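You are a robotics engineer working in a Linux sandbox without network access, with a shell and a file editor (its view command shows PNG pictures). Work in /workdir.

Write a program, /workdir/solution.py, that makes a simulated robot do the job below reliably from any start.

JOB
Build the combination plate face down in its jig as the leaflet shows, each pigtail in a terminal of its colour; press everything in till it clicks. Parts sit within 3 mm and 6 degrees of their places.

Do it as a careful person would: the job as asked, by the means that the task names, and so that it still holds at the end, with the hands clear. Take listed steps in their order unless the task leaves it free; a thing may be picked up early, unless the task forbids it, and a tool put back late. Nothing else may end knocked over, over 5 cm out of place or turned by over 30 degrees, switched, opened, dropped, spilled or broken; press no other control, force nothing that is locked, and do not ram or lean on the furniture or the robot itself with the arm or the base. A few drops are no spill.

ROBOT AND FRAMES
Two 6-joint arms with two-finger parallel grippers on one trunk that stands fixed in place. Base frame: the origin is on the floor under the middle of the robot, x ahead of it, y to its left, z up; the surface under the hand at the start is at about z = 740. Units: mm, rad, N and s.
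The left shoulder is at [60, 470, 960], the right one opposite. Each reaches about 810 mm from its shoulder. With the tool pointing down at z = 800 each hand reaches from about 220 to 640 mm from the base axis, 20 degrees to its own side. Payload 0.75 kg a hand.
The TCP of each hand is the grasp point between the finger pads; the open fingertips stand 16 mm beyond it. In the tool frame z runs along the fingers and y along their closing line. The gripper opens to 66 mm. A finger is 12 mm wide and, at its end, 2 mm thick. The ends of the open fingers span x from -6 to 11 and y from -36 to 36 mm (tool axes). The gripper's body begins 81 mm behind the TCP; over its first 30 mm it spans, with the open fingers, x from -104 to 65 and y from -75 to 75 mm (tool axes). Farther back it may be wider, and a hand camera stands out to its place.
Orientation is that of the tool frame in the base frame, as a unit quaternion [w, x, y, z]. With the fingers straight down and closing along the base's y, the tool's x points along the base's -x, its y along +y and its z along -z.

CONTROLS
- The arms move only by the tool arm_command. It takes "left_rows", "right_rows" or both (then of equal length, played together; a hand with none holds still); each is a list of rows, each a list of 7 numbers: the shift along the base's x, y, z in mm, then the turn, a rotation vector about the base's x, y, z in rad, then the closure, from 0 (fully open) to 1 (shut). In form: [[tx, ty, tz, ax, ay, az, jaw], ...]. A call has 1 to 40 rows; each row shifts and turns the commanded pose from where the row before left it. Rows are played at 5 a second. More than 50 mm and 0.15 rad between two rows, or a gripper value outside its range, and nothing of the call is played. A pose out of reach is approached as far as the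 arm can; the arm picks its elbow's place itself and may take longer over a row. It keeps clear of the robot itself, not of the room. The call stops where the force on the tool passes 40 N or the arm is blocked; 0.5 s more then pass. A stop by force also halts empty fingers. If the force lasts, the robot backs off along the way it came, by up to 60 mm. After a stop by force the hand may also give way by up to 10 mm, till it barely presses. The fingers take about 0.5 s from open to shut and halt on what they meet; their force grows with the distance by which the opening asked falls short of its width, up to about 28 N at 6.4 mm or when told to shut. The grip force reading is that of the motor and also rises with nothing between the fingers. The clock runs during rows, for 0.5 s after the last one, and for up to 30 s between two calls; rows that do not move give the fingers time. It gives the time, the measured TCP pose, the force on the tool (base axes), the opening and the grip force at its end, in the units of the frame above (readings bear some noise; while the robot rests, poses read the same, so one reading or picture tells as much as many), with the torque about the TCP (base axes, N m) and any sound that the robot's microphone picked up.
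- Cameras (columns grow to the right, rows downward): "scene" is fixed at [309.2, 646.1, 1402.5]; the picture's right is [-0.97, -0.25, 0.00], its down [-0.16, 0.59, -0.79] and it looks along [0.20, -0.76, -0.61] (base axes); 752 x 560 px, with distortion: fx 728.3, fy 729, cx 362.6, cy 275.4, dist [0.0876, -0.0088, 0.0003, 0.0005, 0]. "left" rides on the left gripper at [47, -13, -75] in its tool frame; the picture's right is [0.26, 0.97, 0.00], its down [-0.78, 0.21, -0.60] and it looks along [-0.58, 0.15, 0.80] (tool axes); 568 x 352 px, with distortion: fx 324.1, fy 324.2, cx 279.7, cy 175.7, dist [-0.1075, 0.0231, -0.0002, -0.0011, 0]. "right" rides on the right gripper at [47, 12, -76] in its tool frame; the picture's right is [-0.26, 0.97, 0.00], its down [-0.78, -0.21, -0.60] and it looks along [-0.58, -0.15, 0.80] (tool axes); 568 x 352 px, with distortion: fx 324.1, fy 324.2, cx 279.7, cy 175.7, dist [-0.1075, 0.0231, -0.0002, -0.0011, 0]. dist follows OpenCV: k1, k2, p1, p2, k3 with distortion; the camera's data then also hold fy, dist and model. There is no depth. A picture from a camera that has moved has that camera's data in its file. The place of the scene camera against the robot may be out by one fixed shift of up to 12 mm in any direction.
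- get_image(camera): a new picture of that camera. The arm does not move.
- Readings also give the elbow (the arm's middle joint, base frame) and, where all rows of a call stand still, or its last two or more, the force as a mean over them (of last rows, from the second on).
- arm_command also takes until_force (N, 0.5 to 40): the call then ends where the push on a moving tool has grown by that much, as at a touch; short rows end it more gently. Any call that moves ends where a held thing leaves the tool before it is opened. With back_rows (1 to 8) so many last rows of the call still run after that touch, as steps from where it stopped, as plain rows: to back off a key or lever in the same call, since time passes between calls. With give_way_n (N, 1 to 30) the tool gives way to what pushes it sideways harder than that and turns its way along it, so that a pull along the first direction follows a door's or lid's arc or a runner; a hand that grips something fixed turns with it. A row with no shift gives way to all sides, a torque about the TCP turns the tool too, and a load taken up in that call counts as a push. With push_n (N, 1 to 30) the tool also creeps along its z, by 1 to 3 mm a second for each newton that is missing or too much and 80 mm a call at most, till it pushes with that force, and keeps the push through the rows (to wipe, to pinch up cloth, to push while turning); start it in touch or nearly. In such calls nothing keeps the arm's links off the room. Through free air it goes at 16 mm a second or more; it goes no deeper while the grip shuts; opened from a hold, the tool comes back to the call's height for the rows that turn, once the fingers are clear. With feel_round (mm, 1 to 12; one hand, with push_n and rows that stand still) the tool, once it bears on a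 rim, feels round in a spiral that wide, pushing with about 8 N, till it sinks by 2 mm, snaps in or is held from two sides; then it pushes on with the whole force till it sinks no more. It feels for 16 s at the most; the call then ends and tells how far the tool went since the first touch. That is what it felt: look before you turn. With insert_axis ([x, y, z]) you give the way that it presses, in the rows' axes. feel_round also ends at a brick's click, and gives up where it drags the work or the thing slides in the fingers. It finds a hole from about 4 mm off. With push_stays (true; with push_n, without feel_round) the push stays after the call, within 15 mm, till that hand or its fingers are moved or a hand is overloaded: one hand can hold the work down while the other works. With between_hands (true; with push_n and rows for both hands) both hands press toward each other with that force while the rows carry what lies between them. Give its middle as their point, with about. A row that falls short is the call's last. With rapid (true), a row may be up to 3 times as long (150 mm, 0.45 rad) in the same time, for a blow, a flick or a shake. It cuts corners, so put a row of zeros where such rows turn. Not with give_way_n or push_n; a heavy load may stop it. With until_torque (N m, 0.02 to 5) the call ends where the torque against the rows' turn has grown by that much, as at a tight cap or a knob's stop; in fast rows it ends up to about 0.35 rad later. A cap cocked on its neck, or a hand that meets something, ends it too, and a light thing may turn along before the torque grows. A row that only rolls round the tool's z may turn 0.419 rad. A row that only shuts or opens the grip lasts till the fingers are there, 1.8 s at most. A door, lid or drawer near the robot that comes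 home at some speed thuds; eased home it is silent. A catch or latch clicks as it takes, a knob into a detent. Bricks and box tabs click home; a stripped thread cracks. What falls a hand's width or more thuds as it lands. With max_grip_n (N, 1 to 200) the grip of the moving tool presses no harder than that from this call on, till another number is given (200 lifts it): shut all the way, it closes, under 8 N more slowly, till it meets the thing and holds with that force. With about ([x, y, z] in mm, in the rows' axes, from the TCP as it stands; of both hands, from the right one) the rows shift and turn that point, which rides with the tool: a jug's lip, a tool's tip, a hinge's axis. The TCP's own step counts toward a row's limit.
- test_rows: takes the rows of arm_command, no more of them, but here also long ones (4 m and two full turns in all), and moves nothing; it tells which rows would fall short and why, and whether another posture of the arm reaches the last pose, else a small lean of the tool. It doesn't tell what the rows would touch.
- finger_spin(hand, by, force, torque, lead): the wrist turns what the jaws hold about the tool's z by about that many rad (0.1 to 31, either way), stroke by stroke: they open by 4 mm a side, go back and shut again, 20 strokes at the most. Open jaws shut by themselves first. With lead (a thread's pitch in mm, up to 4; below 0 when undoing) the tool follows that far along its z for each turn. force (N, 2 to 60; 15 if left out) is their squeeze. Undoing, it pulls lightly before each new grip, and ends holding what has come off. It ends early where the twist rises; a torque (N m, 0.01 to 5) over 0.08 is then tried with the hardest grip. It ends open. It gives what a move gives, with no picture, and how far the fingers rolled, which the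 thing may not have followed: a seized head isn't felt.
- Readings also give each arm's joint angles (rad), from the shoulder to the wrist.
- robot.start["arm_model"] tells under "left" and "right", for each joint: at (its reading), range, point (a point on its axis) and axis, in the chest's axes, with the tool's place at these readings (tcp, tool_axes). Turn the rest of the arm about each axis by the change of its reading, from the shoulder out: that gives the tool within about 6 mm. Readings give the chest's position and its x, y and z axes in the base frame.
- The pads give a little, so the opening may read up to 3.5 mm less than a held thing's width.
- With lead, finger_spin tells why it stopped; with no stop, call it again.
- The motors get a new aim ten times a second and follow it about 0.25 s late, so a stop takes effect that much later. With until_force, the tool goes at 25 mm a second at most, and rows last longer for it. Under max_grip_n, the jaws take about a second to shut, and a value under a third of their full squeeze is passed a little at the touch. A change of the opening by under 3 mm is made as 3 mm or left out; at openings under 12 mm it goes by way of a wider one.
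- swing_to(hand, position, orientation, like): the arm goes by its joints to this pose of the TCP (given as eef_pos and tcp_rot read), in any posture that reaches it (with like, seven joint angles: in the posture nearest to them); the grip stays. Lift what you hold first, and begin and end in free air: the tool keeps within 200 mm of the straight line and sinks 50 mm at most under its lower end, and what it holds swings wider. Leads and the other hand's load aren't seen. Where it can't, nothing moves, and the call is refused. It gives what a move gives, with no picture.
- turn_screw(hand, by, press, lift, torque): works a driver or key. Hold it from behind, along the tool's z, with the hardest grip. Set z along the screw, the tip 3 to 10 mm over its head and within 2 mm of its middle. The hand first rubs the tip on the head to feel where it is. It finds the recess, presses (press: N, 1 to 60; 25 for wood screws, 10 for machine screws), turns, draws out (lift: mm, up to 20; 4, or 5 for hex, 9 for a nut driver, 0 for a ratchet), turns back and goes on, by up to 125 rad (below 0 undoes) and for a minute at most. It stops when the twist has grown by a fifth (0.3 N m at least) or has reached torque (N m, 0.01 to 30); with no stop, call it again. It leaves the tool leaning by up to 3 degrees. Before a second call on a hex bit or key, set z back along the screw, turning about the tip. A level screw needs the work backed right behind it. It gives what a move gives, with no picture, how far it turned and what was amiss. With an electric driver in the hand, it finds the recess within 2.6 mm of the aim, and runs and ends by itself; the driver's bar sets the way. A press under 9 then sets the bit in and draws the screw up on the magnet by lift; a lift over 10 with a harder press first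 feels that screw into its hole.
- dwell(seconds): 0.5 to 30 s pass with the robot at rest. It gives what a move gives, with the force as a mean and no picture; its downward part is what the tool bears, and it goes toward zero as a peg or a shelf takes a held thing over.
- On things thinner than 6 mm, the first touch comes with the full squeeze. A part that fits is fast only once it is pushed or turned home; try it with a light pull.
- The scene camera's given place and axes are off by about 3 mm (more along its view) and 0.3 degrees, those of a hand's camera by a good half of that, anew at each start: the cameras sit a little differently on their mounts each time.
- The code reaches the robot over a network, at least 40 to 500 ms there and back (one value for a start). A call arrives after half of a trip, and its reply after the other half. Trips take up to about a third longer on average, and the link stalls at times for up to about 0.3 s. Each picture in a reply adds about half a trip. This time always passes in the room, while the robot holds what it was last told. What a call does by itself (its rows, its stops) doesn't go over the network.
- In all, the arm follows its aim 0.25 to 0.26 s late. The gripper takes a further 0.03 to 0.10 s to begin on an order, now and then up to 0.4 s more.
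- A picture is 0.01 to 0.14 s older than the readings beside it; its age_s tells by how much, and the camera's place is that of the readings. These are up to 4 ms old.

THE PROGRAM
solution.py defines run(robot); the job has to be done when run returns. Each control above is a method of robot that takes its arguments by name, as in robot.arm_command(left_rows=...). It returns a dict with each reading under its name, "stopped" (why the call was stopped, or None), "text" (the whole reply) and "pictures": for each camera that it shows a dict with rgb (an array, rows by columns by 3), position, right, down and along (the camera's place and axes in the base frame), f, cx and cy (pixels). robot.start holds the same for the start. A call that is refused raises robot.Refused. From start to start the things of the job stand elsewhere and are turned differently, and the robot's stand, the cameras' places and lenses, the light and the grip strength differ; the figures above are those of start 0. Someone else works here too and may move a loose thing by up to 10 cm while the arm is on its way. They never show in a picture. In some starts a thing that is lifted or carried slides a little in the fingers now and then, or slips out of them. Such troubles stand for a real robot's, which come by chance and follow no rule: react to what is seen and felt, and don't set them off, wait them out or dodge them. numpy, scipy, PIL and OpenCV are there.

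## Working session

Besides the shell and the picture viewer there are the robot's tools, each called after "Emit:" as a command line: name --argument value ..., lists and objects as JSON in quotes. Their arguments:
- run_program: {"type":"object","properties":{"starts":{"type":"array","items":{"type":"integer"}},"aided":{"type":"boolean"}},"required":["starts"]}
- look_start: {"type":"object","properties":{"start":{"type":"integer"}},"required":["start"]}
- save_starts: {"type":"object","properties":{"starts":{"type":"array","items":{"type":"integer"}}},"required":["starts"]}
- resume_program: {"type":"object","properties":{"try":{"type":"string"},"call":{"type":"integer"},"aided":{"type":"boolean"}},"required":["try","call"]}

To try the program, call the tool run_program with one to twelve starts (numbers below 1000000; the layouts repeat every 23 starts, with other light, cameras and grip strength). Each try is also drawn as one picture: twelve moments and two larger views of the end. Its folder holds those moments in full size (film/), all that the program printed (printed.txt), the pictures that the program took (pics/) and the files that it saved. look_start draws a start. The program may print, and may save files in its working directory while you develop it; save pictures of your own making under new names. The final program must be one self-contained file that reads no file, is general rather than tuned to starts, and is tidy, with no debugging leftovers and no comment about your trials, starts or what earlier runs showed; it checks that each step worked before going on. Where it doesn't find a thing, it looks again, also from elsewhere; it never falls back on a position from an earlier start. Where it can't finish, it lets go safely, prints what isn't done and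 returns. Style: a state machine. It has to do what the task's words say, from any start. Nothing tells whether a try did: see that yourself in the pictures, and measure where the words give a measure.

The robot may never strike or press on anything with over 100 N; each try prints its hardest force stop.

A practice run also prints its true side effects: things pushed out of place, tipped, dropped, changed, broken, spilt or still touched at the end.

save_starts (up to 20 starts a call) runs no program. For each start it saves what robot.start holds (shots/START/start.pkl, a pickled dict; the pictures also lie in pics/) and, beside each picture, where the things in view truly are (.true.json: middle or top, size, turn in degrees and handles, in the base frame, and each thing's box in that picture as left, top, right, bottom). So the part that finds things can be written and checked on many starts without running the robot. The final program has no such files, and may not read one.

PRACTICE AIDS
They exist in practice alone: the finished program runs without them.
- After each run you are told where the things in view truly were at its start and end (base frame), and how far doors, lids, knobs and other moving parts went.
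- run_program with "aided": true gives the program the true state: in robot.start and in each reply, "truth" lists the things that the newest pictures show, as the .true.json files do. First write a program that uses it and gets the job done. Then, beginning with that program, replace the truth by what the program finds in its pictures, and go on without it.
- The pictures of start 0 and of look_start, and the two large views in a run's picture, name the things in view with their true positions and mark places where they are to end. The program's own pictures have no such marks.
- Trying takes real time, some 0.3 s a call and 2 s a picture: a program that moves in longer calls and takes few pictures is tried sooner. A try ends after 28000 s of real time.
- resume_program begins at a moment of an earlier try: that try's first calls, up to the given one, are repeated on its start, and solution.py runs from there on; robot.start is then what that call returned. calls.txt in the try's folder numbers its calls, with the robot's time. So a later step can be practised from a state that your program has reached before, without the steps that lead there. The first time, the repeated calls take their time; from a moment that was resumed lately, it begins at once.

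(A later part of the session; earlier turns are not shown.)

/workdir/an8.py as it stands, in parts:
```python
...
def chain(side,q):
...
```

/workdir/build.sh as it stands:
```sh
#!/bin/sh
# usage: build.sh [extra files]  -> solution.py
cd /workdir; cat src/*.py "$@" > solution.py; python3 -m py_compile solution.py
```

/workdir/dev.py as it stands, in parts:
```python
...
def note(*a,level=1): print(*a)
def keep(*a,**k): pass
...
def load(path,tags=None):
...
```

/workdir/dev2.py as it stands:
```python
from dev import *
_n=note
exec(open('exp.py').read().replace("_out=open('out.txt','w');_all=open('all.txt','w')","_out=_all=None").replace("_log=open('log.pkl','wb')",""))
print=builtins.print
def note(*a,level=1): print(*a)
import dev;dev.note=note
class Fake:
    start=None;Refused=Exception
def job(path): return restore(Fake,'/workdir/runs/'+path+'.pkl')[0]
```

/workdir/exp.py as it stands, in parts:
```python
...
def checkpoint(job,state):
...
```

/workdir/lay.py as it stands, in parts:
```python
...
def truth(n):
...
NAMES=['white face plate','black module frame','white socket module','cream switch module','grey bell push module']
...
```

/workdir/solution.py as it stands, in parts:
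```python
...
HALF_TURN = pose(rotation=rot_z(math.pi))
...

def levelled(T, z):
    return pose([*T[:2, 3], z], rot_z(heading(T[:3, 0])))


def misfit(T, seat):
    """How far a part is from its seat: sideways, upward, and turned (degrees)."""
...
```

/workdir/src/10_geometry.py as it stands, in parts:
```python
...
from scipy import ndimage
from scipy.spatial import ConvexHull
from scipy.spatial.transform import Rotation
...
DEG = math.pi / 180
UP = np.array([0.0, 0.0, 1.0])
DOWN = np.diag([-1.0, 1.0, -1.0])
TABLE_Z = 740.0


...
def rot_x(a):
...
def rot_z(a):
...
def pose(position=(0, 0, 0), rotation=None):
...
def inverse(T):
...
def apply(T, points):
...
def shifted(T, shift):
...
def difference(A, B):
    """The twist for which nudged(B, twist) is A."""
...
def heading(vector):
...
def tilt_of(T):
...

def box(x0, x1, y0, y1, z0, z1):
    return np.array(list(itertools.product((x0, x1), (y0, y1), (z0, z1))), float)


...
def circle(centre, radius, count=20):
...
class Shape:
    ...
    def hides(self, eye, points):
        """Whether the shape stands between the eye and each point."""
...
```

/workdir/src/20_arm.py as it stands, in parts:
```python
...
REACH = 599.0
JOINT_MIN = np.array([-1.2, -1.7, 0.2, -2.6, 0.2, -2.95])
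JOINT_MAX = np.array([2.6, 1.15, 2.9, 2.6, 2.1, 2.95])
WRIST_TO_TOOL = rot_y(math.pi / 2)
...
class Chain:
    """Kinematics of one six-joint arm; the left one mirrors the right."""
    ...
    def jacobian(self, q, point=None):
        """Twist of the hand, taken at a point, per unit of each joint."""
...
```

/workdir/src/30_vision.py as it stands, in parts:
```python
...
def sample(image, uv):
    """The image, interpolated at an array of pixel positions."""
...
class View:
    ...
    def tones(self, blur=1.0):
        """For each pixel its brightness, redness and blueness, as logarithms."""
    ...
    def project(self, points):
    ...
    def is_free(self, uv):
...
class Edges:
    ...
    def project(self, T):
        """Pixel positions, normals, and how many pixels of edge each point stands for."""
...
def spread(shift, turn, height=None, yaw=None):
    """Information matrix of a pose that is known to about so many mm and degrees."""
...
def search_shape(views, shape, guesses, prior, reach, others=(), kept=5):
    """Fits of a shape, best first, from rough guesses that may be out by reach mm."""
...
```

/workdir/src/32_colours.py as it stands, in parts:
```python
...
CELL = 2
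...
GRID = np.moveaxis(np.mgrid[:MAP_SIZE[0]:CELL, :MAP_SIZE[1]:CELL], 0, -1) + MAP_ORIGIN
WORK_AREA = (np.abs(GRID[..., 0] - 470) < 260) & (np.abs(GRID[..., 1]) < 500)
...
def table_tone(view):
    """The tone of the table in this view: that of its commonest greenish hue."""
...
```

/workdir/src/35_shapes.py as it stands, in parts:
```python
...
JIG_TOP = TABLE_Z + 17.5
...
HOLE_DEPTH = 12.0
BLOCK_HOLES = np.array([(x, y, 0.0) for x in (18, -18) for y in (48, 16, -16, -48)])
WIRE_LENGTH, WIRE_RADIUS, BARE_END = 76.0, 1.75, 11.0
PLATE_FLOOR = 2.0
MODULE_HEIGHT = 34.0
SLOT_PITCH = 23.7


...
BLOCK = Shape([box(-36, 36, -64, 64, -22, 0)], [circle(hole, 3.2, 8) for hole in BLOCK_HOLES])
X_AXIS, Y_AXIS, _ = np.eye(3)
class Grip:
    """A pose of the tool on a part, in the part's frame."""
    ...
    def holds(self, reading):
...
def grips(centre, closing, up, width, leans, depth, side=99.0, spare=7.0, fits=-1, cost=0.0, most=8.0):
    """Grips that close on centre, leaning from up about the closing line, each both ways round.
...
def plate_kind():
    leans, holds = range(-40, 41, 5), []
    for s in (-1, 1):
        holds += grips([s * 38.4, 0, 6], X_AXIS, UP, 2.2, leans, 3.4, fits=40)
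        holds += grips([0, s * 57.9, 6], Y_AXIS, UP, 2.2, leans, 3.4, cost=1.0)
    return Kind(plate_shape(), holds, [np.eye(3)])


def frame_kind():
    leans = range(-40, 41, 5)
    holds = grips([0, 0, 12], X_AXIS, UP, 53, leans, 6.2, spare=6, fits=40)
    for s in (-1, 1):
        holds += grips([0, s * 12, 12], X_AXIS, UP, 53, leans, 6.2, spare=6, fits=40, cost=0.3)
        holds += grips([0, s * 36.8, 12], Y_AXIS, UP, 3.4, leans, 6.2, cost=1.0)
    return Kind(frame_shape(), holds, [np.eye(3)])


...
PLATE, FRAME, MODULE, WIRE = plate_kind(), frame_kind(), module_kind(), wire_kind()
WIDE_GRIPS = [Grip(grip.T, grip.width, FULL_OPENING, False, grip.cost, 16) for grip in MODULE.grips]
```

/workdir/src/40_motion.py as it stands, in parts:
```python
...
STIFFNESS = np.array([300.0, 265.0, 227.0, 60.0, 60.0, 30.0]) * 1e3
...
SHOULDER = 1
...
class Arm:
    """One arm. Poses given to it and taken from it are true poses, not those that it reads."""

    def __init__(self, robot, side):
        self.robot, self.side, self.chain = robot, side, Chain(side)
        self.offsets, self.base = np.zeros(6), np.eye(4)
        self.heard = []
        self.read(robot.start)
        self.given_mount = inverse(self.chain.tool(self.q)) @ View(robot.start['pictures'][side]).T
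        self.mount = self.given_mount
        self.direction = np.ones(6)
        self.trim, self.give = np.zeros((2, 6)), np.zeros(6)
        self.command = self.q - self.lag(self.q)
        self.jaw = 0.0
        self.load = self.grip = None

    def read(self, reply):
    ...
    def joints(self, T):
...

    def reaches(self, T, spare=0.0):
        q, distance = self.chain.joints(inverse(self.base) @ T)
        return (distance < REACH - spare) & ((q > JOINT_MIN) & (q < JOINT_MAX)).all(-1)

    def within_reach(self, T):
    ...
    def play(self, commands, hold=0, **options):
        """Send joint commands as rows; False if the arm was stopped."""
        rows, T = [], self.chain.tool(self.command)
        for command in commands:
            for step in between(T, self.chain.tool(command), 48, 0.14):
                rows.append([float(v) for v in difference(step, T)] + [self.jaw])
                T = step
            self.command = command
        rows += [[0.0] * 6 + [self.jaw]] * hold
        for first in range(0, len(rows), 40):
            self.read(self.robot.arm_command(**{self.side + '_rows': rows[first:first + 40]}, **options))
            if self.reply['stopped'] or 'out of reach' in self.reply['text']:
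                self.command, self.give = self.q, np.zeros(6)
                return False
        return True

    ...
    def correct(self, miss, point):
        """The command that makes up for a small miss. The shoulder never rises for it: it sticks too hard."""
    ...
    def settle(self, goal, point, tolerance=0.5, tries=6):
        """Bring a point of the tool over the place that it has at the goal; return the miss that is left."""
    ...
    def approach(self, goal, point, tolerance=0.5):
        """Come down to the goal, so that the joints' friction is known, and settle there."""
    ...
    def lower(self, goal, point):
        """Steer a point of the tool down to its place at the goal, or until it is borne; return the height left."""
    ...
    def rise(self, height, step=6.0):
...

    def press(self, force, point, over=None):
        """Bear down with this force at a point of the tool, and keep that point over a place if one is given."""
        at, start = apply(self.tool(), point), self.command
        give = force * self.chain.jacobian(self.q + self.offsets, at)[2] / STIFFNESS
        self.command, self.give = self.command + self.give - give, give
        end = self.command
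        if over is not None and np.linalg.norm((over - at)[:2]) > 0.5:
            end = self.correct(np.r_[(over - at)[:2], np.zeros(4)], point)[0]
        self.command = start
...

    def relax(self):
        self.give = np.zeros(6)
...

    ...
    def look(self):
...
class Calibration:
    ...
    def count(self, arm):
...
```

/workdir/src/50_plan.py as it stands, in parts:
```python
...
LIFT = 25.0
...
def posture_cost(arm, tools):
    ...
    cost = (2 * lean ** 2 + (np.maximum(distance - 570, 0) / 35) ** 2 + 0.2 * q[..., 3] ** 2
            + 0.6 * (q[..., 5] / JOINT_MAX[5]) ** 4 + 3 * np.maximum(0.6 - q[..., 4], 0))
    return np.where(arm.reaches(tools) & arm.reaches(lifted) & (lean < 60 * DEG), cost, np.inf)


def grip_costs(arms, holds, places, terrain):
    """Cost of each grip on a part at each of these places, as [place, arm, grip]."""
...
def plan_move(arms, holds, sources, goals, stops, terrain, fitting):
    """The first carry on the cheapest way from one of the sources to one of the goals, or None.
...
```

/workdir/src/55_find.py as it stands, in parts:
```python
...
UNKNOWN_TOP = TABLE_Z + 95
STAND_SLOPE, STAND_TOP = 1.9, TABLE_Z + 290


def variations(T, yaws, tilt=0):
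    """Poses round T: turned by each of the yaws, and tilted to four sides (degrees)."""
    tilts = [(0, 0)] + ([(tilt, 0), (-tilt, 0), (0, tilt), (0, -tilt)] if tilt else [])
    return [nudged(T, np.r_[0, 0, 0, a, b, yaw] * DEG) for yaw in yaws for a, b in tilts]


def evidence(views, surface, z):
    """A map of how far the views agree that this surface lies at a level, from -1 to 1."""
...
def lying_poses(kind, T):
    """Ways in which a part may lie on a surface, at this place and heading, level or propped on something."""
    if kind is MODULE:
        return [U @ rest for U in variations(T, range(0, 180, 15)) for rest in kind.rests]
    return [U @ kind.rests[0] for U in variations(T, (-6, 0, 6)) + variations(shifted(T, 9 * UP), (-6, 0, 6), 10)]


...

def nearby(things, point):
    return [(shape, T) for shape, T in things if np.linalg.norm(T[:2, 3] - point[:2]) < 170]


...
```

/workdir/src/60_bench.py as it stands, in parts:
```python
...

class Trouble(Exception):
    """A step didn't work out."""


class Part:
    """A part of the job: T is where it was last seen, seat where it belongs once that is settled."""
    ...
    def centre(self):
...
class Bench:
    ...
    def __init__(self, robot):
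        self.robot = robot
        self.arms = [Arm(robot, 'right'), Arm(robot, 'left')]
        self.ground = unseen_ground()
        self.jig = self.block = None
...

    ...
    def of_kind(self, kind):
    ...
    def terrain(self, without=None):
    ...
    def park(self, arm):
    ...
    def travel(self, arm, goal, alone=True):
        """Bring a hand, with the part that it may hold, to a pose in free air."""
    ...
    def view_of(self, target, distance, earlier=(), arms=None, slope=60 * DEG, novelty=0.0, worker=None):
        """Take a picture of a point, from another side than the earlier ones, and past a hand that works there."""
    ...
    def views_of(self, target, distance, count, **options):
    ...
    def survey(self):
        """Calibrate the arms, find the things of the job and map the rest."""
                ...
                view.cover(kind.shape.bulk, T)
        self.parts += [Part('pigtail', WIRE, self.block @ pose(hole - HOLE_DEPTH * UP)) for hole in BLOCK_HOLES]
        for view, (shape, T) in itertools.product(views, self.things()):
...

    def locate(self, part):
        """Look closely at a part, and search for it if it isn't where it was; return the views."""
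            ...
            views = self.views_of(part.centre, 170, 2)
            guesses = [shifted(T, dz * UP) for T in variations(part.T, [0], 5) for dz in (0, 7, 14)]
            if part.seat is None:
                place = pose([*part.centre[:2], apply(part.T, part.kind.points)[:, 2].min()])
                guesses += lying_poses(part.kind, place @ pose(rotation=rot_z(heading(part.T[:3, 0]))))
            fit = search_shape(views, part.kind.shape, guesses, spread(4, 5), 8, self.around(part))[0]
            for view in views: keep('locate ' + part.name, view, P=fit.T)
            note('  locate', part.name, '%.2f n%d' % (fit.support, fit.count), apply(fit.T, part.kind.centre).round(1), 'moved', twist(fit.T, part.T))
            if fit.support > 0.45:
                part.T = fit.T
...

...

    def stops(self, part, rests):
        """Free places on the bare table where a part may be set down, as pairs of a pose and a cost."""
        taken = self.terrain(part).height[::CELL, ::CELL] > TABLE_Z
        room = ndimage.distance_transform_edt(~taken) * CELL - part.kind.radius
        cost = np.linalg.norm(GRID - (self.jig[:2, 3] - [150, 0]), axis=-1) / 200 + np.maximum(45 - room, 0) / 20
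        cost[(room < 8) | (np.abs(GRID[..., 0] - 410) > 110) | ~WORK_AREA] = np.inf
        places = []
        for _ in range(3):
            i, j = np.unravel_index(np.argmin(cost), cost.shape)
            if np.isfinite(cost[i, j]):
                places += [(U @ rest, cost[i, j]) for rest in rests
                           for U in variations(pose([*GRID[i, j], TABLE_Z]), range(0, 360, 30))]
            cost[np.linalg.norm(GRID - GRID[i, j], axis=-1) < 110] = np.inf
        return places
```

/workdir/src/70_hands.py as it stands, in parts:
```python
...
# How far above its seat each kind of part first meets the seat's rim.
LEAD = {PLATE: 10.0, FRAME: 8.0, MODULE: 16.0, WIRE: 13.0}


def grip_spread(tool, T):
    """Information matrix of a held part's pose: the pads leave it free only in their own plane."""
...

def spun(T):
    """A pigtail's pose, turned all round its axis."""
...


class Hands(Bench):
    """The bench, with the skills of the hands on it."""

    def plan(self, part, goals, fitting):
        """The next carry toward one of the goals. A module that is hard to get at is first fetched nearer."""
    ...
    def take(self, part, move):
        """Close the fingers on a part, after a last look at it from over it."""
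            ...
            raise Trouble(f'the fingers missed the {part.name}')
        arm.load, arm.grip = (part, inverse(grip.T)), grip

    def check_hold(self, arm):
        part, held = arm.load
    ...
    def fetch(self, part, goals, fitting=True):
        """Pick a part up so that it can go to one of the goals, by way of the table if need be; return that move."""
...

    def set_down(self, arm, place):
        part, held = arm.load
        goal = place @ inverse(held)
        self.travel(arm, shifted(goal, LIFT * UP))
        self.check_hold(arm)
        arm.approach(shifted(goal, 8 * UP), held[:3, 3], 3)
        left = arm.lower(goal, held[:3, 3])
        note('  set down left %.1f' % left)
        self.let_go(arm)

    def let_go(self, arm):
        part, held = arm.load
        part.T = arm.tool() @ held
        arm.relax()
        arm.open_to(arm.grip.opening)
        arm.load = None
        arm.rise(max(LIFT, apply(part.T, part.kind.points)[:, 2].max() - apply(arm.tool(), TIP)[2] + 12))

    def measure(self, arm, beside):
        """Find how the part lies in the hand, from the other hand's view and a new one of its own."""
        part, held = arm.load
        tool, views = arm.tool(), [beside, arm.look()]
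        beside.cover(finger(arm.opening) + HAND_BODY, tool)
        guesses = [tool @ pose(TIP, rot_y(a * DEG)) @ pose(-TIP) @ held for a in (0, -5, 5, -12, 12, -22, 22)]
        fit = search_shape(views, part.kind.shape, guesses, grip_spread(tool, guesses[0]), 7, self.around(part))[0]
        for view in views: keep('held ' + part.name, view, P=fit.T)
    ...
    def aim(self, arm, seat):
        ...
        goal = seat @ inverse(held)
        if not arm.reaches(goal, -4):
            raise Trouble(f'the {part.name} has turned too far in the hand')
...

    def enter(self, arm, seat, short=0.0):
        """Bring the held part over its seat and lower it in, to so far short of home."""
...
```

```bash
cd /workdir && cat > ed.py <<'E'
def sub(f,a,b):
    f='src/'+f+'.py';s=open(f).read();assert s.count(a)==1,(f,a,s.count(a));open(f,'w').write(s.replace(a,b))
def cut(f,a,b,new=''):
    f='src/'+f+'.py';s=open(f).read();assert s.count(a)==1,(f,a,s.count(a));i=s.index(a);j=s.index(b,i) if b else len(s);open(f,'w').write(s[:i]+new+s[j:])
E
python3 - <<'E'
from ed import *
sub('20_arm',"JOINT_MAX = np.array([2.6, 1.15, 2.9, 2.6, 2.1, 2.95])","JOINT_MAX = np.array([2.6, 1.16, 2.9, 2.6, 2.1, 2.95])\nCOMMAND_MAX = np.array([3.1, 1.215, 3.1, 3.1, 2.19, 3.04])")
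sub('10_geometry',"def box(x0","def levelled(T, z):\n    return pose([*T[:2, 3], z], rot_z(heading(T[:3, 0])))\n\n\ndef box(x0")
sub('10_geometry',"TABLE_Z = 740.0\n","HALF_TURN = np.diag([-1.0, -1.0, 1.0, 1.0])\nTABLE_Z = 740.0\n")
sub('40_motion',"""    def __init__(self, robot, side):
        self.robot, self.side, self.chain = robot, side, Chain(side)
        self.offsets, self.base = np.zeros(6), np.eye(4)
        self.heard = []
""","""    def __init__(self, robot, side, heard):
        self.robot, self.side, self.chain, self.heard = robot, side, Chain(side), heard
        self.offsets, self.base = np.zeros(6), np.eye(4)
""")
sub('40_motion',"""    def reaches(self, T, spare=0.0):
        q, distance = self.chain.joints(inverse(self.base) @ T)
        return (distance < REACH - spare) & ((q > JOINT_MIN) & (q < JOINT_MAX)).all(-1)
""","""    def reaches(self, T, stretch=0.0):
        \"\"\"Whether a pose is in reach; a stretch of 1 uses up the margin that plans leave.\"\"\"
        q, distance = self.chain.joints(inverse(self.base) @ T)
        return (distance < REACH + 4 * stretch) & ((q > JOINT_MIN - 0.05 * stretch)
                                                   & (q < JOINT_MAX + 0.05 * stretch)).all(-1)
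""")
sub('40_motion',"""        for command in commands:
            for step""","""        for command in commands:
            command = np.minimum(command, COMMAND_MAX)
            for step""")
cut('40_motion',"    def press(self","    def relax",'''    def press(self, force, point, over, sunk):
        """Bear down with this force at a point of the tool that has sunk so far, and keep it over a place."""
        tool, start = self.tool(), self.command
        at = apply(tool, point)
        give = force * self.chain.jacobian(self.q + self.offsets, at)[2] / STIFFNESS
        end = self.command = start + self.q - self.joints(shifted(tool, sunk * UP)) + self.give - give
        self.give = give
        if np.linalg.norm((over - at)[:2]) > 0.5:
            end = self.correct(np.r_[(over - at)[:2], np.zeros(4)], point)[0]
        self.command = start
        return self.play([start + (end - start) * k / 3 for k in (1, 2, 3)], hold=1)

''')
sub('50_plan',"+ 0.6 * (q[..., 5] / JOINT_MAX[5]) ** 4 + 3 * np.maximum(0.6 - q[..., 4], 0))","+ 0.6 * (q[..., 5] / JOINT_MAX[5]) ** 4 + 3 * np.maximum(0.6 - q[..., 4], 0)\n            + 5 * np.maximum(q[..., SHOULDER] - 1.08, 0))")
sub('35_shapes',"holds += grips([0, s * 57.9, 6], Y_AXIS, UP, 2.2, leans, 3.4, cost=1.0)","holds += grips([0, s * 57.9, 6], Y_AXIS, UP, 2.2, leans, 3.4, fits=40, cost=1.5)")
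sub('35_shapes',"holds += grips([0, s * 36.8, 12], Y_AXIS, UP, 3.4, leans, 6.2, cost=1.0)","holds += grips([0, s * 36.8, 12], Y_AXIS, UP, 3.4, leans, 6.2, fits=40, cost=1.0)")
sub('35_shapes',"SLOT_PITCH = 23.7\n","""TERMINAL_DEPTH = 13.0

# What the leaflet shows from above: the y of each module's slot in the frame, and the x of each of its terminals.
SLOTS = {'socket': 23.7, 'switch': 0.0, 'bell push': -23.7}
TERMINALS = {'socket': {'blue': 13, 'green': 0, 'red': -13},
             'switch': {'black': 10, 'brown': -10},
             'bell push': {'yellow': 10, 'white': -10}}
""")
sub('35_shapes',"WIDE_GRIPS = ","CENTRE_GRIPS = [grip for grip in FRAME.grips if grip.width > 50]\nWIDE_GRIPS = ")
sub('35_shapes',"WIRE_LENGTH, WIRE_RADIUS","WIRE_LENGTH, WIRE_RADIUS")
sub('55_find',"STAND_SLOPE, STAND_TOP = 1.9, TABLE_Z + 290\n","""STAND_SLOPE, STAND_TOP = 1.9, TABLE_Z + 290

# The tone of each terminal's ring against its module, and of each pigtail against the table.
RING_TONES = {'blue': (-0.2, -0.72, 0.18), 'green': (-0.48, -0.74, -0.2), 'red': (-1.0, 0.9, 0.18),
              'black': (-1.15, 0.0, 0.02), 'brown': (-0.84, 0.36, -0.2),
              'yellow': (0.17, 0.1, -0.85), 'white': (0.24, 0.06, 0.0)}
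WIRE_TONES = {'blue': (-0.45, -0.97, 0.41), 'green': (-0.75, -0.55, -0.37), 'red': (-1.5, 1.45, 0.12),
              'black': (-1.75, 0.25, -0.35), 'brown': (-1.3, 0.7, -0.8),
              'yellow': (-0.15, 0.27, -1.4), 'white': (0.05, 0.18, -0.03)}
""")
sub('55_find',"def nearby(things",'''def tone_at(views, points, reference, others=()):
    """The usual tone at these points, against a reference tone for each view."""
    values = [np.zeros((0, 3))]
    for view, tone in zip(views, reference):
        uv = view.project(points)
        seen = view.is_free(uv)
        for shape, T in others:
            seen &= ~shape.hides(apply(inverse(T), view.T[:3, 3]), apply(inverse(T), points))
        values.append((sample(view.tones(0.4), uv) - tone)[seen])
    values = np.vstack(values)
    return np.median(values, 0) if len(values) else np.full(3, 9.0)


def read_module(views, T):
    """The name of the module that stands upright at T, and its pose as the leaflet has it; None if in doubt."""
    corners = apply(T, [(x, y, MODULE_HEIGHT) for x in (-18, -16, 16, 18) for y in (-8.5, -7.5, 7.5, 8.5)])
    body = [tone_at([view], corners, [0]) for view in views]
    readings = []
    for (name, terminals), U in itertools.product(TERMINALS.items(), (T, T @ HALF_TURN)):
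        misses = [tone_at(views, apply(U, circle((x, 0, MODULE_HEIGHT), 4.6)), body) - RING_TONES[colour]
                  for colour, x in terminals.items()]
        readings.append((np.linalg.norm(misses * np.array([0.5, 1, 1]), axis=1).mean(), name, U))
    best, second = sorted(readings, key=lambda reading: reading[0])[:2]
    note('  rings', best[1], '%.2f, next %s %.2f' % (best[0], second[1], second[0]))
    return best[1:] if best[0] < min(0.45, second[0] - 0.15) else None


def read_pigtails(views, block):
    """The pose of the pigtail of each colour that stands in the block."""
    standing = [(WIRE.shape, T) for T in hole_poses(block)]
    table, poses, misses = [table_tone(view) for view in views], [], []
    for k, (_, T) in enumerate(standing):
        others = [(BLOCK, block)] + standing[:k] + standing[k + 1:]
        fit = search_shape(views, WIRE.shape, variations(T, [0], 3), spread(1, 3), 3, others, kept=2)[0]
        tone = tone_at(views, apply(fit.T, np.outer(range(16, 62, 2), UP)), table, others)
        poses.append(fit.T)
        misses.append(np.linalg.norm((tone - list(WIRE_TONES.values())) * [0.5, 1, 1], axis=1) + (fit.support < 0.4))
        note('    hole %d %.2f' % (k, fit.support), tone, misses[-1].min().round(2), level=2)
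    return {list(WIRE_TONES)[colour]: poses[hole]
            for hole, colour in zip(*linear_sum_assignment(misses)) if misses[hole][colour] < 0.9}


def hole_poses(block):
    return [block @ pose(hole - HOLE_DEPTH * UP) for hole in BLOCK_HOLES]


def nearby(things''')
sub('10_geometry',"from scipy.spatial import ConvexHull","from scipy.optimize import linear_sum_assignment\nfrom scipy.spatial import ConvexHull")
sub('60_bench',"""        self.arms = [Arm(robot, 'right'), Arm(robot, 'left')]
""","""        self.heard = []
        self.arms = [Arm(robot, side, self.heard) for side in ('right', 'left')]
""")
sub('60_bench',"self.parts += [Part('pigtail', WIRE, self.block @ pose(hole - HOLE_DEPTH * UP)) for hole in BLOCK_HOLES]","self.parts += [Part('pigtail', WIRE, T) for T in hole_poses(self.block)]")
cut('60_bench',"            guesses = [shifted(T, dz * UP) for T in variations(part.T","            fit = search_shape(views, part.kind.shape, guesses",'''            if part.seat is None:
                place = pose([*part.centre[:2], apply(part.T, part.kind.points)[:, 2].min()])
                guesses = lying_poses(part.kind, place @ pose(rotation=rot_z(heading(part.T[:3, 0]))))
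            else:
                guesses = [shifted(T, height * UP) for T in variations(part.seat, [0], 5) for height in (0, 7, 14)]
            guesses += variations(part.T, [0], 5)
''')
cut('60_bench',"    def stops(self",None,'''    def stops(self, part, rests):
        """Free places where a part may be set down, as pairs of a pose and a cost."""
        if part.kind is WIRE:
            others = [other.centre for other in self.parts if other is not part]
            free = [T for T in hole_poses(self.block) if np.linalg.norm(apply(T, WIRE.centre) - others, axis=1).min() > 15]
            return [place for T in free[:1] + free[1:][-1:] for place in spun(T, 30)]
        taken = self.terrain(part).height[::CELL, ::CELL] > TABLE_Z
        room = ndimage.distance_transform_edt(~taken) * CELL - part.kind.radius
        cost = np.linalg.norm(GRID - (self.jig[:2, 3] - [150, 0]), axis=-1) / 200 + np.maximum(45 - room, 0) / 20
        cost[(room < 8) | (np.abs(GRID[..., 0] - 410) > 110) | ~WORK_AREA] = np.inf
        places = []
        for _ in range(4):
            i, j = np.unravel_index(np.argmin(cost), cost.shape)
            if np.isfinite(cost[i, j]):
                places += [(U @ rest, cost[i, j]) for rest in rests
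                           for U in variations(pose([*GRID[i, j], TABLE_Z]), range(0, 360, 30))]
            cost[np.linalg.norm(GRID - GRID[i, j], axis=-1) < 100] = np.inf
        return places
''')
cut('70_hands','def spun(T)','class Hands')
sub('60_bench','class Trouble(','''def spun(T, step=10):
    """A pigtail's pose turned all round its axis, as pairs of a pose and a cost."""
    return [(T @ pose(rotation=rot_z(a * DEG)), 0.0) for a in range(0, 360, step)]


class Trouble(''')
sub('70_hands',"        arm.load, arm.grip = (part, inverse(grip.T)), grip\n","        arm.load, arm.grip = (part, inverse(grip.T)), grip\n        self.heard.clear()\n")
sub('70_hands',"if not arm.reaches(goal, -4):","if not arm.reaches(goal, 1):")
cut('70_hands',"    def set_down(self","    def let_go",'''    def set_down(self, arm, place):
        part, held = arm.load
        if part.kind is WIRE:
            self.lay(arm, place)
            return
        goal = place @ inverse(held)
        self.travel(arm, shifted(goal, LIFT * UP))
        self.check_hold(arm)
        arm.approach(shifted(goal, 8 * UP), held[:3, 3], 3)
        left = arm.lower(goal, held[:3, 3])
        note('  set down left %.1f' % left)
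        self.let_go(arm)

    def put_away(self, arm):
        """Set the held part down at the handiest free place."""
        part, held = arm.load
        grip = Grip(inverse(held), arm.grip.width, arm.grip.opening, False, 0)
        places = self.stops(part, part.kind.rests[:3])
        costs = grip_costs([arm], [grip], [T for T, _ in places], self.terrain(part)).ravel() + [c for _, c in places]
        if not np.isfinite(costs.min()):
            raise Trouble(f'there is no place to put the {part.name} down')
        part.seat = None
        self.set_down(arm, places[np.argmin(costs)][0])

''')
cut('70_hands',"    def enter(self",None,'''    def present(self, arm, seat):
        """Bring the held part over a seat, and the other hand's camera beside it."""
        part, held = arm.load
        self.travel(arm, shifted(seat @ inverse(held), (LEAD[part.kind] + 20) * UP))
        self.check_hold(arm)
        below = apply(part.T, [0, 0, 5])
        self.measure(arm, self.view_of(below, 170, arms=[self.other(arm)], slope=35 * DEG, worker=arm))

    def enter(self, arm, seat, short):
        """Lower the presented part into its seat, to so far short of home; return the height that is left."""
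        part, held = arm.load
        above = (LEAD[part.kind] + 4) * UP
        for _ in range(3):
            arm.approach(shifted(self.aim(arm, seat), above), held[:3, 3])
            self.check_hold(arm)
            held = self.measure(arm, self.other(arm).look())
            goal = self.aim(arm, seat)
            miss = arm.miss(shifted(goal, above), held[:3, 3])
            if np.linalg.norm(miss[3:]) < 1.8 * DEG and np.linalg.norm(miss[:2]) < 3 and miss[2] < 3:
                break
        miss = arm.settle(shifted(goal, above), held[:3, 3])
        note('  enter miss %.1f' % miss, twist(arm.tool() @ held, goal @ held))
        left = arm.lower(shifted(goal, short * UP), held[:3, 3]) + short
        note('  entered left %.1f' % left, twist(arm.tool() @ held, goal @ held), arm.wrench[2])
        part.seat = seat
        return left

    def back_out(self, arm, seat):
        """Lift the held part straight out of its seat."""
        part, held = arm.load
        arm.relax()
        arm.rise(max(LEAD[part.kind] + 6 - (arm.tool() @ held)[2, 3] + seat[2, 3], 4), 4)
        self.check_hold(arm)

    def lay(self, arm, seat):
        """Lay the held part loosely in a seat."""
        self.present(arm, seat)
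        for tries_left in (2, 1, 0):
            if self.enter(arm, seat, 1.5) < 4.5 or not tries_left:
                break
            self.back_out(arm, seat)
        self.let_go(arm)

    def snapped(self):
        return any('snap' in sound or 'click' in sound for sound in self.heard)

    def press(self, arm, seat, forces, enough=-np.inf):
        """Press the held part ever harder, till it clicks, stands on a rim or is low enough; return its height."""
        part, held = arm.load
        point = apply(held, [0, 0, PRESS_HEIGHT[part.kind]])
        heights = [(arm.tool() @ held)[2, 3] - seat[2, 3]] * 2
        for force in forces:
            on_rim = force > 20 and heights[-1] > max(LEAD[part.kind] - 5, heights[0] - 2)
            if self.snapped() or on_rim or heights[-1] < enough or arm.wrench[2] > MOST_FORCE:
                break
            free = arm.press(force, point, seat[:3, 3], max(heights[-2] - heights[-1], 0))
            heights.append((arm.tool() @ held)[2, 3] - seat[2, 3])
            note('    press', force, twist(arm.tool() @ held, seat @ pose(rotation=rot_z(heading((inverse(seat) @ arm.tool() @ held)[:3, 0]) * (part.kind is WIRE)))), arm.wrench[2], self.heard, level=2)
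            if not free:
                break
        note('  pressed', force, 'Fz %.0f' % arm.wrench[2], np.round(heights[1:], 1), self.heard)
        arm.relax()
        return heights[-1]
''')
sub('70_hands',"WIRE: 13.0}\n","WIRE: 13.0}\nPRESS_HEIGHT = {FRAME: 0.0, MODULE: 0.0, WIRE: 48.0}\nMOST_FORCE = 33.0\n")
E
cat > src/80_job.py <<'E'


# ---------------------------------------------------------------------------
# The job, as a state machine. Each state does one step, checks it and names the next state.
# ---------------------------------------------------------------------------

FIRM_PRESS = (6, 10, 14, 18, 22, 26, 30, 34, 38, 42)
LIGHT_PRESS = (4, 8, 11, 13)
WIRE_PRESS = (4, 7, 10, 13, 15, 17, 19, 21)
SIDE_STEPS = (0.0, 0.5, -0.5, 1.0, -1.0)
TRIES = 6


def misfit(T, seat):
    """How far a part is from its seat: sideways, upward, and turned (degrees)."""
    twist = difference(T, seat)
    return np.linalg.norm(twist[:2]), twist[2], np.linalg.norm(twist[3:]) / DEG


def sits(part, seat, height, turn=3.0, aside=2.2):
    T = part.T
    if part.kind is WIRE:
        T = T @ pose(rotation=rot_z(-heading((inverse(seat) @ T)[:3, 0])))
    note('  sits', part.name, '%.1f %.1f %.1f' % misfit(T, seat))
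    return (np.array(misfit(T, seat)) < (aside, height, turn)).all()


class Job(Hands):
    """The steps of the leaflet."""

    def __init__(self, robot):
        super().__init__(robot)
        self.frame_turns = [np.eye(4), HALF_TURN]

    def run(self, state='look_round'):
        failures = 0
        while state and failures < TRIES:
            checkpoint(self, state)
            print('Step:', state.replace('_', ' '))
            try:
                state, failures = getattr(self, state)(), 0
            except (Trouble, self.robot.Refused) as trouble:
                print('Trouble:', trouble)
                failures += 1
                self.recover()
        for arm in self.arms:
            self.park(arm)

    def recover(self):
        """Put down what is still held, and take the hands up from the table."""
        for arm in self.arms:
            try:
                if arm.load and arm.grip.holds(arm.opening):
                    arm.relax()
                    arm.rise(LIFT, 4)
                    self.check_hold(arm)
                    self.put_away(arm)
            except (Trouble, self.robot.Refused) as trouble:
                print('Trouble:', trouble)
            if arm.load:
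                arm.load[0].seat = None
                self.let_go(arm)
            elif arm not in self.parked:
                arm.rise(LIFT)

    def named(self, name):
        return next((part for part in self.parts if part.name == name), None)

    def slot(self, name):
        """The seat of a module in the frame, as the frame was last seen."""
        frame = levelled(self.named('frame').T, JIG_TOP + PLATE_FLOOR)
        if frame[:3, 0] @ self.jig[:3, 0] < 0:
            frame = frame @ HALF_TURN
        return frame @ pose(SLOTS[name] * Y_AXIS)

    def terminal(self, name, colour):
        """The seat of a pigtail in a module, as the module was last seen."""
        module = levelled(self.named(name).T, JIG_TOP + PLATE_FLOOR)
        return module @ pose([TERMINALS[name][colour], 0, MODULE_HEIGHT - TERMINAL_DEPTH])

    def set_aside(self, part):
        move = self.fetch(part, self.stops(part, part.kind.rests[:1]), False)
        self.set_down(move.arm, move.target)

    def ready_module(self, name):
        """The module of this name, just seen standing upright. Modules are stood up and read till it is found."""
        for _ in range(8):
            loose = [part for part in self.of_kind(MODULE) if not part.clicked]
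            part = min(loose, key=lambda part: (part.name != name, part.name != 'module', part.centre[0]))
            views = self.locate(part)
            if tilt_of(part.T) > 15 * DEG:
                self.set_aside(part)
                continue
            for view in views: keep('upright', view, P=part.T)
            reading = read_module(views, part.T) or read_module(self.views_of(part.centre, 150, 3), part.T)
            if not reading:
                self.set_aside(part)
                continue
            for other in loose:
                if other.name == reading[0]:
                    other.name = 'module'
            part.name, part.T = reading
            if part.name == name:
                return part
        raise Trouble(f'the {name} was not told from the other modules')

    def look_round(self):
        self.survey()
        return 'lay_plate'

    def lay_plate(self):
        plate, seats = self.named('plate'), [self.jig, self.jig @ HALF_TURN]
        for part in self.parts:
            if part is not plate and (np.abs(apply(inverse(self.jig) @ part.T, part.kind.points)[:, :2]) < (46, 66)).all(1).any():
                self.locate(part)
                self.set_aside(part)
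        self.locate(plate)
        if not any(sits(plate, seat, 2.2) for seat in seats):
            move = self.fetch(plate, [(seat, 0.0) for seat in seats])
            self.lay(move.arm, move.target)
            self.locate(plate)
            if not sits(plate, move.target, 2.2):
                raise Trouble('the plate does not lie flat in the jig')
        return 'lay_frame'

    def lay_frame(self):
        plate, frame = self.named('plate'), self.named('frame')
        seats = [levelled(plate.T, JIG_TOP + PLATE_FLOOR) @ turn for turn in self.frame_turns]
        self.locate(frame)
        if not any(sits(frame, seat, 4.5, 2.5) for seat in seats):
            move = self.fetch(frame, [(seat, 0.0) for seat in seats])
            self.lay(move.arm, move.target)
            self.locate(frame)
            if not sits(frame, move.target, 4.5, 2.5):
                raise Trouble('the frame does not lie flat in the plate')
        return 'try_frame'

    def try_frame(self):
        """The frame looks the same both ways round, but holds the socket at one end only: feel for its catch."""
        socket, frame = self.ready_module('socket'), self.named('frame')
        self.locate(frame)
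        seat = self.slot('socket')
        arm = self.fetch(socket, [(seat, 0.0)]).arm
        self.present(arm, seat)
        for side_step in SIDE_STEPS:
            aim = seat @ pose((0.3 + side_step) * Y_AXIS)
            self.enter(arm, aim, 9)
            if self.press(arm, aim, LIGHT_PRESS, 10) < 11.5:
                break
            self.back_out(arm, aim)
        else:
            raise Trouble('the socket does not go into its slot')
        frame.clicked = self.snapped()
        self.let_go(arm)
        self.locate(socket)
        if not sits(socket, seat, 16, 8, 3):
            raise Trouble('the socket did not stay in its slot')
        return 'turn_frame' if sits(socket, seat, 5.5, 8, 3) else 'click_frame'

    def turn_frame(self):
        socket, plate, frame = self.named('socket'), self.named('plate'), self.named('frame')
        self.locate(socket)
        if socket.seat is not None:
            self.set_aside(socket)
        self.frame_turns = [HALF_TURN if plate.T[:3, 0] @ frame.T[:3, 0] > 0 else np.eye(4)]
        return 'lay_frame'

    def click_frame(self):
        frame = self.named('frame')
        if not frame.clicked:
            self.locate(frame)
            places = [(frame.T, 0.0)]
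            move = plan_move(self.arms, CENTRE_GRIPS, places, places, [], self.terrain(frame), True)
            if not move:
                raise Trouble('no hand can press the frame')
            self.take(frame, move)
            self.press(move.arm, frame.T, FIRM_PRESS)
            frame.clicked = self.snapped()
            self.let_go(move.arm)
            if not frame.clicked:
                raise Trouble('the frame did not click')
        return 'fit_module'

    def fit_module(self):
        name = next((name for name in SLOTS if not (self.named(name) and self.named(name).clicked)), None)
        if not name:
            return 'read_pigtails'
        part = self.ready_module(name)
        self.locate(self.named('frame'))
        seat = self.slot(name)
        if sits(part, seat, 15, 8, 2.5):
            move = self.plan(part, [(seat, 0.0)], True)
            self.take(part, move)
            self.press(move.arm, seat, FIRM_PRESS)
            if not self.snapped():
                self.back_out(move.arm, seat)
        else:
            move = self.fetch(part, [(seat, 0.0)])
        if not self.snapped():
            self.present(move.arm, seat)
            for side_step in SIDE_STEPS:
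                aim = seat @ pose(side_step * Y_AXIS)
                self.enter(move.arm, aim, 10)
                self.press(move.arm, aim, FIRM_PRESS)
                if self.snapped():
                    break
                self.back_out(move.arm, aim)
            else:
                raise Trouble(f'the {name} did not click')
        part.clicked, part.seat = True, seat
        self.let_go(move.arm)
        self.locate(part)
        if not sits(part, seat, 3.5, 4):
            part.clicked = False
            raise Trouble(f'the {name} is not home')
        return 'fit_module'

    def read_pigtails(self):
        views = self.views_of(self.block[:3, 3] + 25 * UP, 220, 3, slope=45 * DEG)
        for view in views: keep('block', view, P=self.block)
        found = read_pigtails(views, self.block)
        if len(found) < len(WIRE_TONES):
            raise Trouble('not all pigtails were seen in the block')
        self.parts = [part for part in self.parts if part.kind is not WIRE]
        for colour, T in found.items():
            self.parts.append(Part(f'{colour} pigtail', WIRE, T))
            self.parts[-1].seat = T
        return 'fit_pigtail'

    def fit_pigtail(self):
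        due = [(name, colour) for name in SLOTS for colour in TERMINALS[name] if not self.named(f'{colour} pigtail').clicked]
        if not due:
            return 'check'
        name, colour = due[0]
        part, seat = self.named(f'{colour} pigtail'), self.terminal(name, colour)
        self.locate(part)
        arm = self.fetch(part, spun(seat)).arm
        self.present(arm, self.facing(arm, seat))
        for _ in range(4):
            self.enter(arm, seat, 4)
            self.press(arm, seat, WIRE_PRESS)
            if self.snapped():
                break
            self.back_out(arm, seat)
        else:
            raise Trouble(f'the {part.name} did not click')
        part.clicked = True
        self.let_go(arm)
        part.T = seat
        return 'fit_pigtail'

    def check(self):
        for name in SLOTS:
            self.locate(self.named(name))
            for colour in TERMINALS[name]:
                part = self.named(f'{colour} pigtail')
                self.locate(part)
                sits(part, self.terminal(name, colour), 3, 6, 3)
        return None
E
python3 - <<'E'
from ed import *
sub('80_job',"""        arm = self.fetch(part, spun(seat)).arm
        self.present(arm, self.facing(arm, seat))
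""","""        move = self.fetch(part, spun(seat))
        arm = move.arm
        self.present(arm, move.target)
""")
sub('55_find','''    if kind is MODULE:
        return [U @ rest''','''    if kind is WIRE:
        return []
    if kind is MODULE:
        return [U @ rest''')
E
cat > dry.py <<'E'
from dev2 import *
from lay import truth,NAMES
import time
J0=job('034_start12/ck303')
def setup(n):
    J=job('034_start12/ck303');d=truth(n);b=d['blue pigtail']['centre']
    j=np.array([b[0]-59,b[1]+138]);s=np.rint(j-J.jig[:2,3]).astype(int)
    J.ground=ndimage.shift(J.ground,s,order=0,mode='nearest');J.ground[:110]=UNKNOWN_TOP+5;J.ground[110:170]=TABLE_Z
    J.jig=shifted(J.jig,np.r_[s,0]);J.block=shifted(J.block,np.r_[s,0]);J.parts=[]
    for a in J.arms: a.offsets*=0;a.base=np.eye(4)
    for k,name,kind in zip(NAMES,['plate','frame','socket','switch','bell push'],[PLATE,FRAME,MODULE,MODULE,MODULE]):
        t=d.get(k)
        if not t: t=dict(centre=[330,-250,751],yaw=0,tilt=90)
        R=rot_z((t['yaw']+90)*DEG)@(rot_x(90*DEG) if t['tilt']>45 else np.eye(3))
        c=np.array(t['centre'],float)
        if kind is not MODULE and t['tilt']>2: c[2]+=3
        J.parts.append(Part(name,kind,pose(c,R)@pose(-kind.centre)))
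    for c,T in zip(['blue','green','black','yellow','red','brown','white'],hole_poses(J.block)): J.parts.append(Part(c+' pigtail',WIRE,T))
    return J
LOG=[]
import dev
def quiet(*a,level=1):
    if a[0]=='  move': LOG.append('%s%s/%s%s'%(a[1][0].upper(),a[2][5:],'-'.join(map(str,a[8])),'' if a[9] else '>'))
dev.note=quiet
def carry(J,part,goals,fitting=True):
    LOG.append('|'+part.name[:3])
    for _ in range(5):
        try: m=J.plan(part,goals,fitting)
        except Trouble: LOG.append('FAIL');part.T=goals[0][0] if goals else part.T;return
        part.T=m.target
        if m.final: return
def go(n,what):
    J=setup(n);LOG.clear();t=time.time();pl,fr=J.named('plate'),J.named('frame')
    if 'p' in what:
        carry(J,pl,[(J.jig@t,0.) for t in J.frame_turns]);carry(J,fr,[(shifted(J.jig,2*UP)@t,0.) for t in J.frame_turns])
    else: pl.T=J.jig;fr.T=shifted(J.jig,2*UP)
    if 'm' in what:
        for name in SLOTS:
            p=J.named(name)
            if tilt_of(p.T)>.3: carry(J,p,J.stops(p,MODULE.rests[:1]),False)
    if 't' in what: carry(J,fr,[(fr.T@HALF_TURN,0.)])
    for name in SLOTS:
        p=J.named(name)
        if 'm' in what: carry(J,p,[(J.slot(name),0.)])
        p.T=J.slot(name)
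        if name=='socket' and 't' in what:
            p.T=shifted(p.T,13*UP);LOG.append('|click');m=plan_move(J.arms,CENTRE_GRIPS,[(fr.T,0.)],[(fr.T,0.)],[],J.terrain(fr),True)
            if not m: LOG.append('FAIL')
            p.T=J.slot(name)
    if 'w' in what:
        for name in SLOTS:
            for c in TERMINALS[name]: carry(J,J.named(c+' pigtail'),spun(J.terminal(name,c)))
    print(n,J.jig[:2,3].round(),' '.join(LOG),'%.0fs'%(time.time()-t),flush=True)
if __name__=='__main__':
    for n in map(int,sys.argv[2:]): go(n,sys.argv[1])
E
./build.sh exp.py; python3 dry.py w 0 1 2 3 9 10 11 20 | cut -c1-220 & python3 dry.py pt $(seq 0 22) | cut -c1-200 > d.txt; wait; cat d.txt
```

```text
0 [489. -30.] |blu R0.9/15-15 |gre R1.0/20-20 |red R0.8/20-20 |bla R0.7/15-15 |bro R0.9/20-20 |yel R0.3/15-15 |whi R0.7/15-15 4s
1 [539. -30.] |blu R1.6/30-30 |gre R2.5/35-35 |red R1.6/30-30 |bla R1.2/25-25 |bro R1.0/20-20 |yel R0.9/25-25 |whi R0.8/15-15 3s
2 [539. -80.] |blu R1.0/20-20 |gre R1.0/20-20 |red R0.8/20-20 |bla R0.8/15-15 |bro R0.9/20-20 |yel R0.5/15-15 |whi R0.7/15-15 3s
3 [489. -80.] |blu R0.3/10-10 |gre R0.5/10-10 |red R0.5/10-10 |bla R0.3/10-10 |bro R0.9/5-5 |yel R0.1/5-5 |whi R0.7/15-15 4s
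9 [489.  70.] |blu L4.0/45-45 |gre FAIL |red L2.0/35-35 |bla R2.9/35-35 |bro R1.7/35-35 |yel R1.4/30-30 |whi R1.2/30-30 3s
10 [ 489. -130.] |blu R0.1/5-5 |gre R0.5/10-10 |red R0.5/10-10 |bla R0.2/5-5 |bro R0.9/5-5 |yel R0.1/5-5 |whi R0.7/15-15 5s
11 [ 539. -130.] |blu R0.4/10-10 |gre R0.6/10-10 |red R0.5/10-10 |bla R0.4/10-10 |bro R0.9/20-20 |yel R0.2/5-5 |whi R0.7/15-15 4s
20 [489.  20.] |blu R1.6/30-30 |gre R7.0/5-5> R2.8/40-40 |red R2.3/35-35 |bla R1.2/25-25 |bro R1.0/20-20 |yel R0.8/20-20 |whi R0.8/15-15 4s
0 [489. -30.] |pla R0.3/5-5 |fra L1.9/20-20 |fra R6.7/15-15> R1.1/5-5 |click R2.0/15-15 2s
1 [539. -30.] |pla R0.6/15-15 |fra L3.8/35-35 |fra R7.5/15-15> R1.6/20-20 |click R3.3/30-30 2s
2 [539. -80.] |pla R0.1/5-5 |fra L6.2/15-15> R1.1/10-10 |fra R7.2/10-10> R1.2/10-10 |click R2.2/20-20 4s
3 [489. -80.] |pla R0.2/0-0 |fra R3.0/35-35 |fra R1.7/10-10 |click R1.6/5-5 0s
4 [489. -80.] |pla L2.1/30-30 |fra L4.0/40-40 |fra R1.7/10-10 |click R1.6/5-5 0s
5 [539. -30.] |pla R0.5/20-20 |fra L4.3/35-35 |fra R7.6/15-15> R1.6/20-20 |click R3.3/30-30 4s
6 [539. -30.] |pla L2.3/30-30 |fra L8.7/30-30> R1.6/15-15 |fra R8.5/20-20> R1.7/15-15 |click R3.3/30-30 5s
7 [539. -80.] |pla L6.3/10-10> R0.1/5-5 |fra L10.0/35-35> R1.1/10-10 |fra R8.1/10-10> R1.2/5-5 |click R2.2/20-20 6s
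8 [539. -80.] |pla R0.1/5-5 |fra L6.1/5-5> R1.1/10-10 |fra R7.4/10-10> R1.2/10-10 |click R2.2/20-20 4s
9 [489.  70.] |pla L0.0/0-0 |fra L0.9/5-5 |fra L2.2/10-10 |click L2.0/10-10 1s
10 [ 489. -130.] |pla R8.2/25-25> R0.0/5-5 |fra R4.2/40-40 |fra R1.3/0-0 |click R1.6/5-5 2s
11 [ 539. -130.] |pla L7.1/20-20> R0.0/0-0 |fra R2.4/10-10 |fra R2.2/5-5 |click R1.8/10-10 2s
12 [539. -30.] |pla L3.2/30-30 |fra L3.9/35-35 |fra R7.5/15-15> R1.6/20-20 |click R3.3/30-30 2s
13 [489.  70.] |pla L0.0/0-0 |fra L0.9/5-5 |fra L2.2/10-10 |click L2.0/10-10 1s
14 [489. -80.] |pla L3.3/30-30 |fra L9.0/35-35> R0.9/5-5 |fra R1.7/10-10 |click R1.6/5-5 2s
15 [539. -30.] |pla R0.6/20-20 |fra L3.3/35-35 |fra R7.5/15-15> R1.6/20-20 |click R3.3/30-30 2s
16 [489. -30.] |pla R0.3/15-15 |fra L2.2/20-20 |fra R7.6/5-5> R1.1/5-5 |click R2.0/15-15 2s
17 [489. -30.] |pla L0.7/20-20 |fra L2.0/20-20 |fra R7.5/5-5> R1.1/5-5 |click R2.0/15-15 2s
18 [ 489. -130.] |pla R0.0/5-5 |fra R2.4/25-25 |fra R1.3/0-0 |click R1.6/5-5 1s
19 [539. -80.] |pla R2.2/35-35 |fra L5.9/10-10> R1.1/10-10 |fra R7.1/10-10> R1.2/10-10 |click R2.2/20-20 4s
20 [489.  20.] |pla L0.2/10-10 |fra L1.1/10-10 |fra L6.9/10-10> L1.2/10-10 |click L2.6/20-20 2s
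21 [489. -30.] |pla R0.1/5-5 |fra L1.9/20-20 |fra R7.4/15-15> R1.1/5-5 |click R2.0/15-15 2s
22 [489.  20.] |pla L0.2/10-10 |fra L1.1/10-10 |fra L6.9/10-10> L1.2/10-10 |click L2.6/20-20 2s
```

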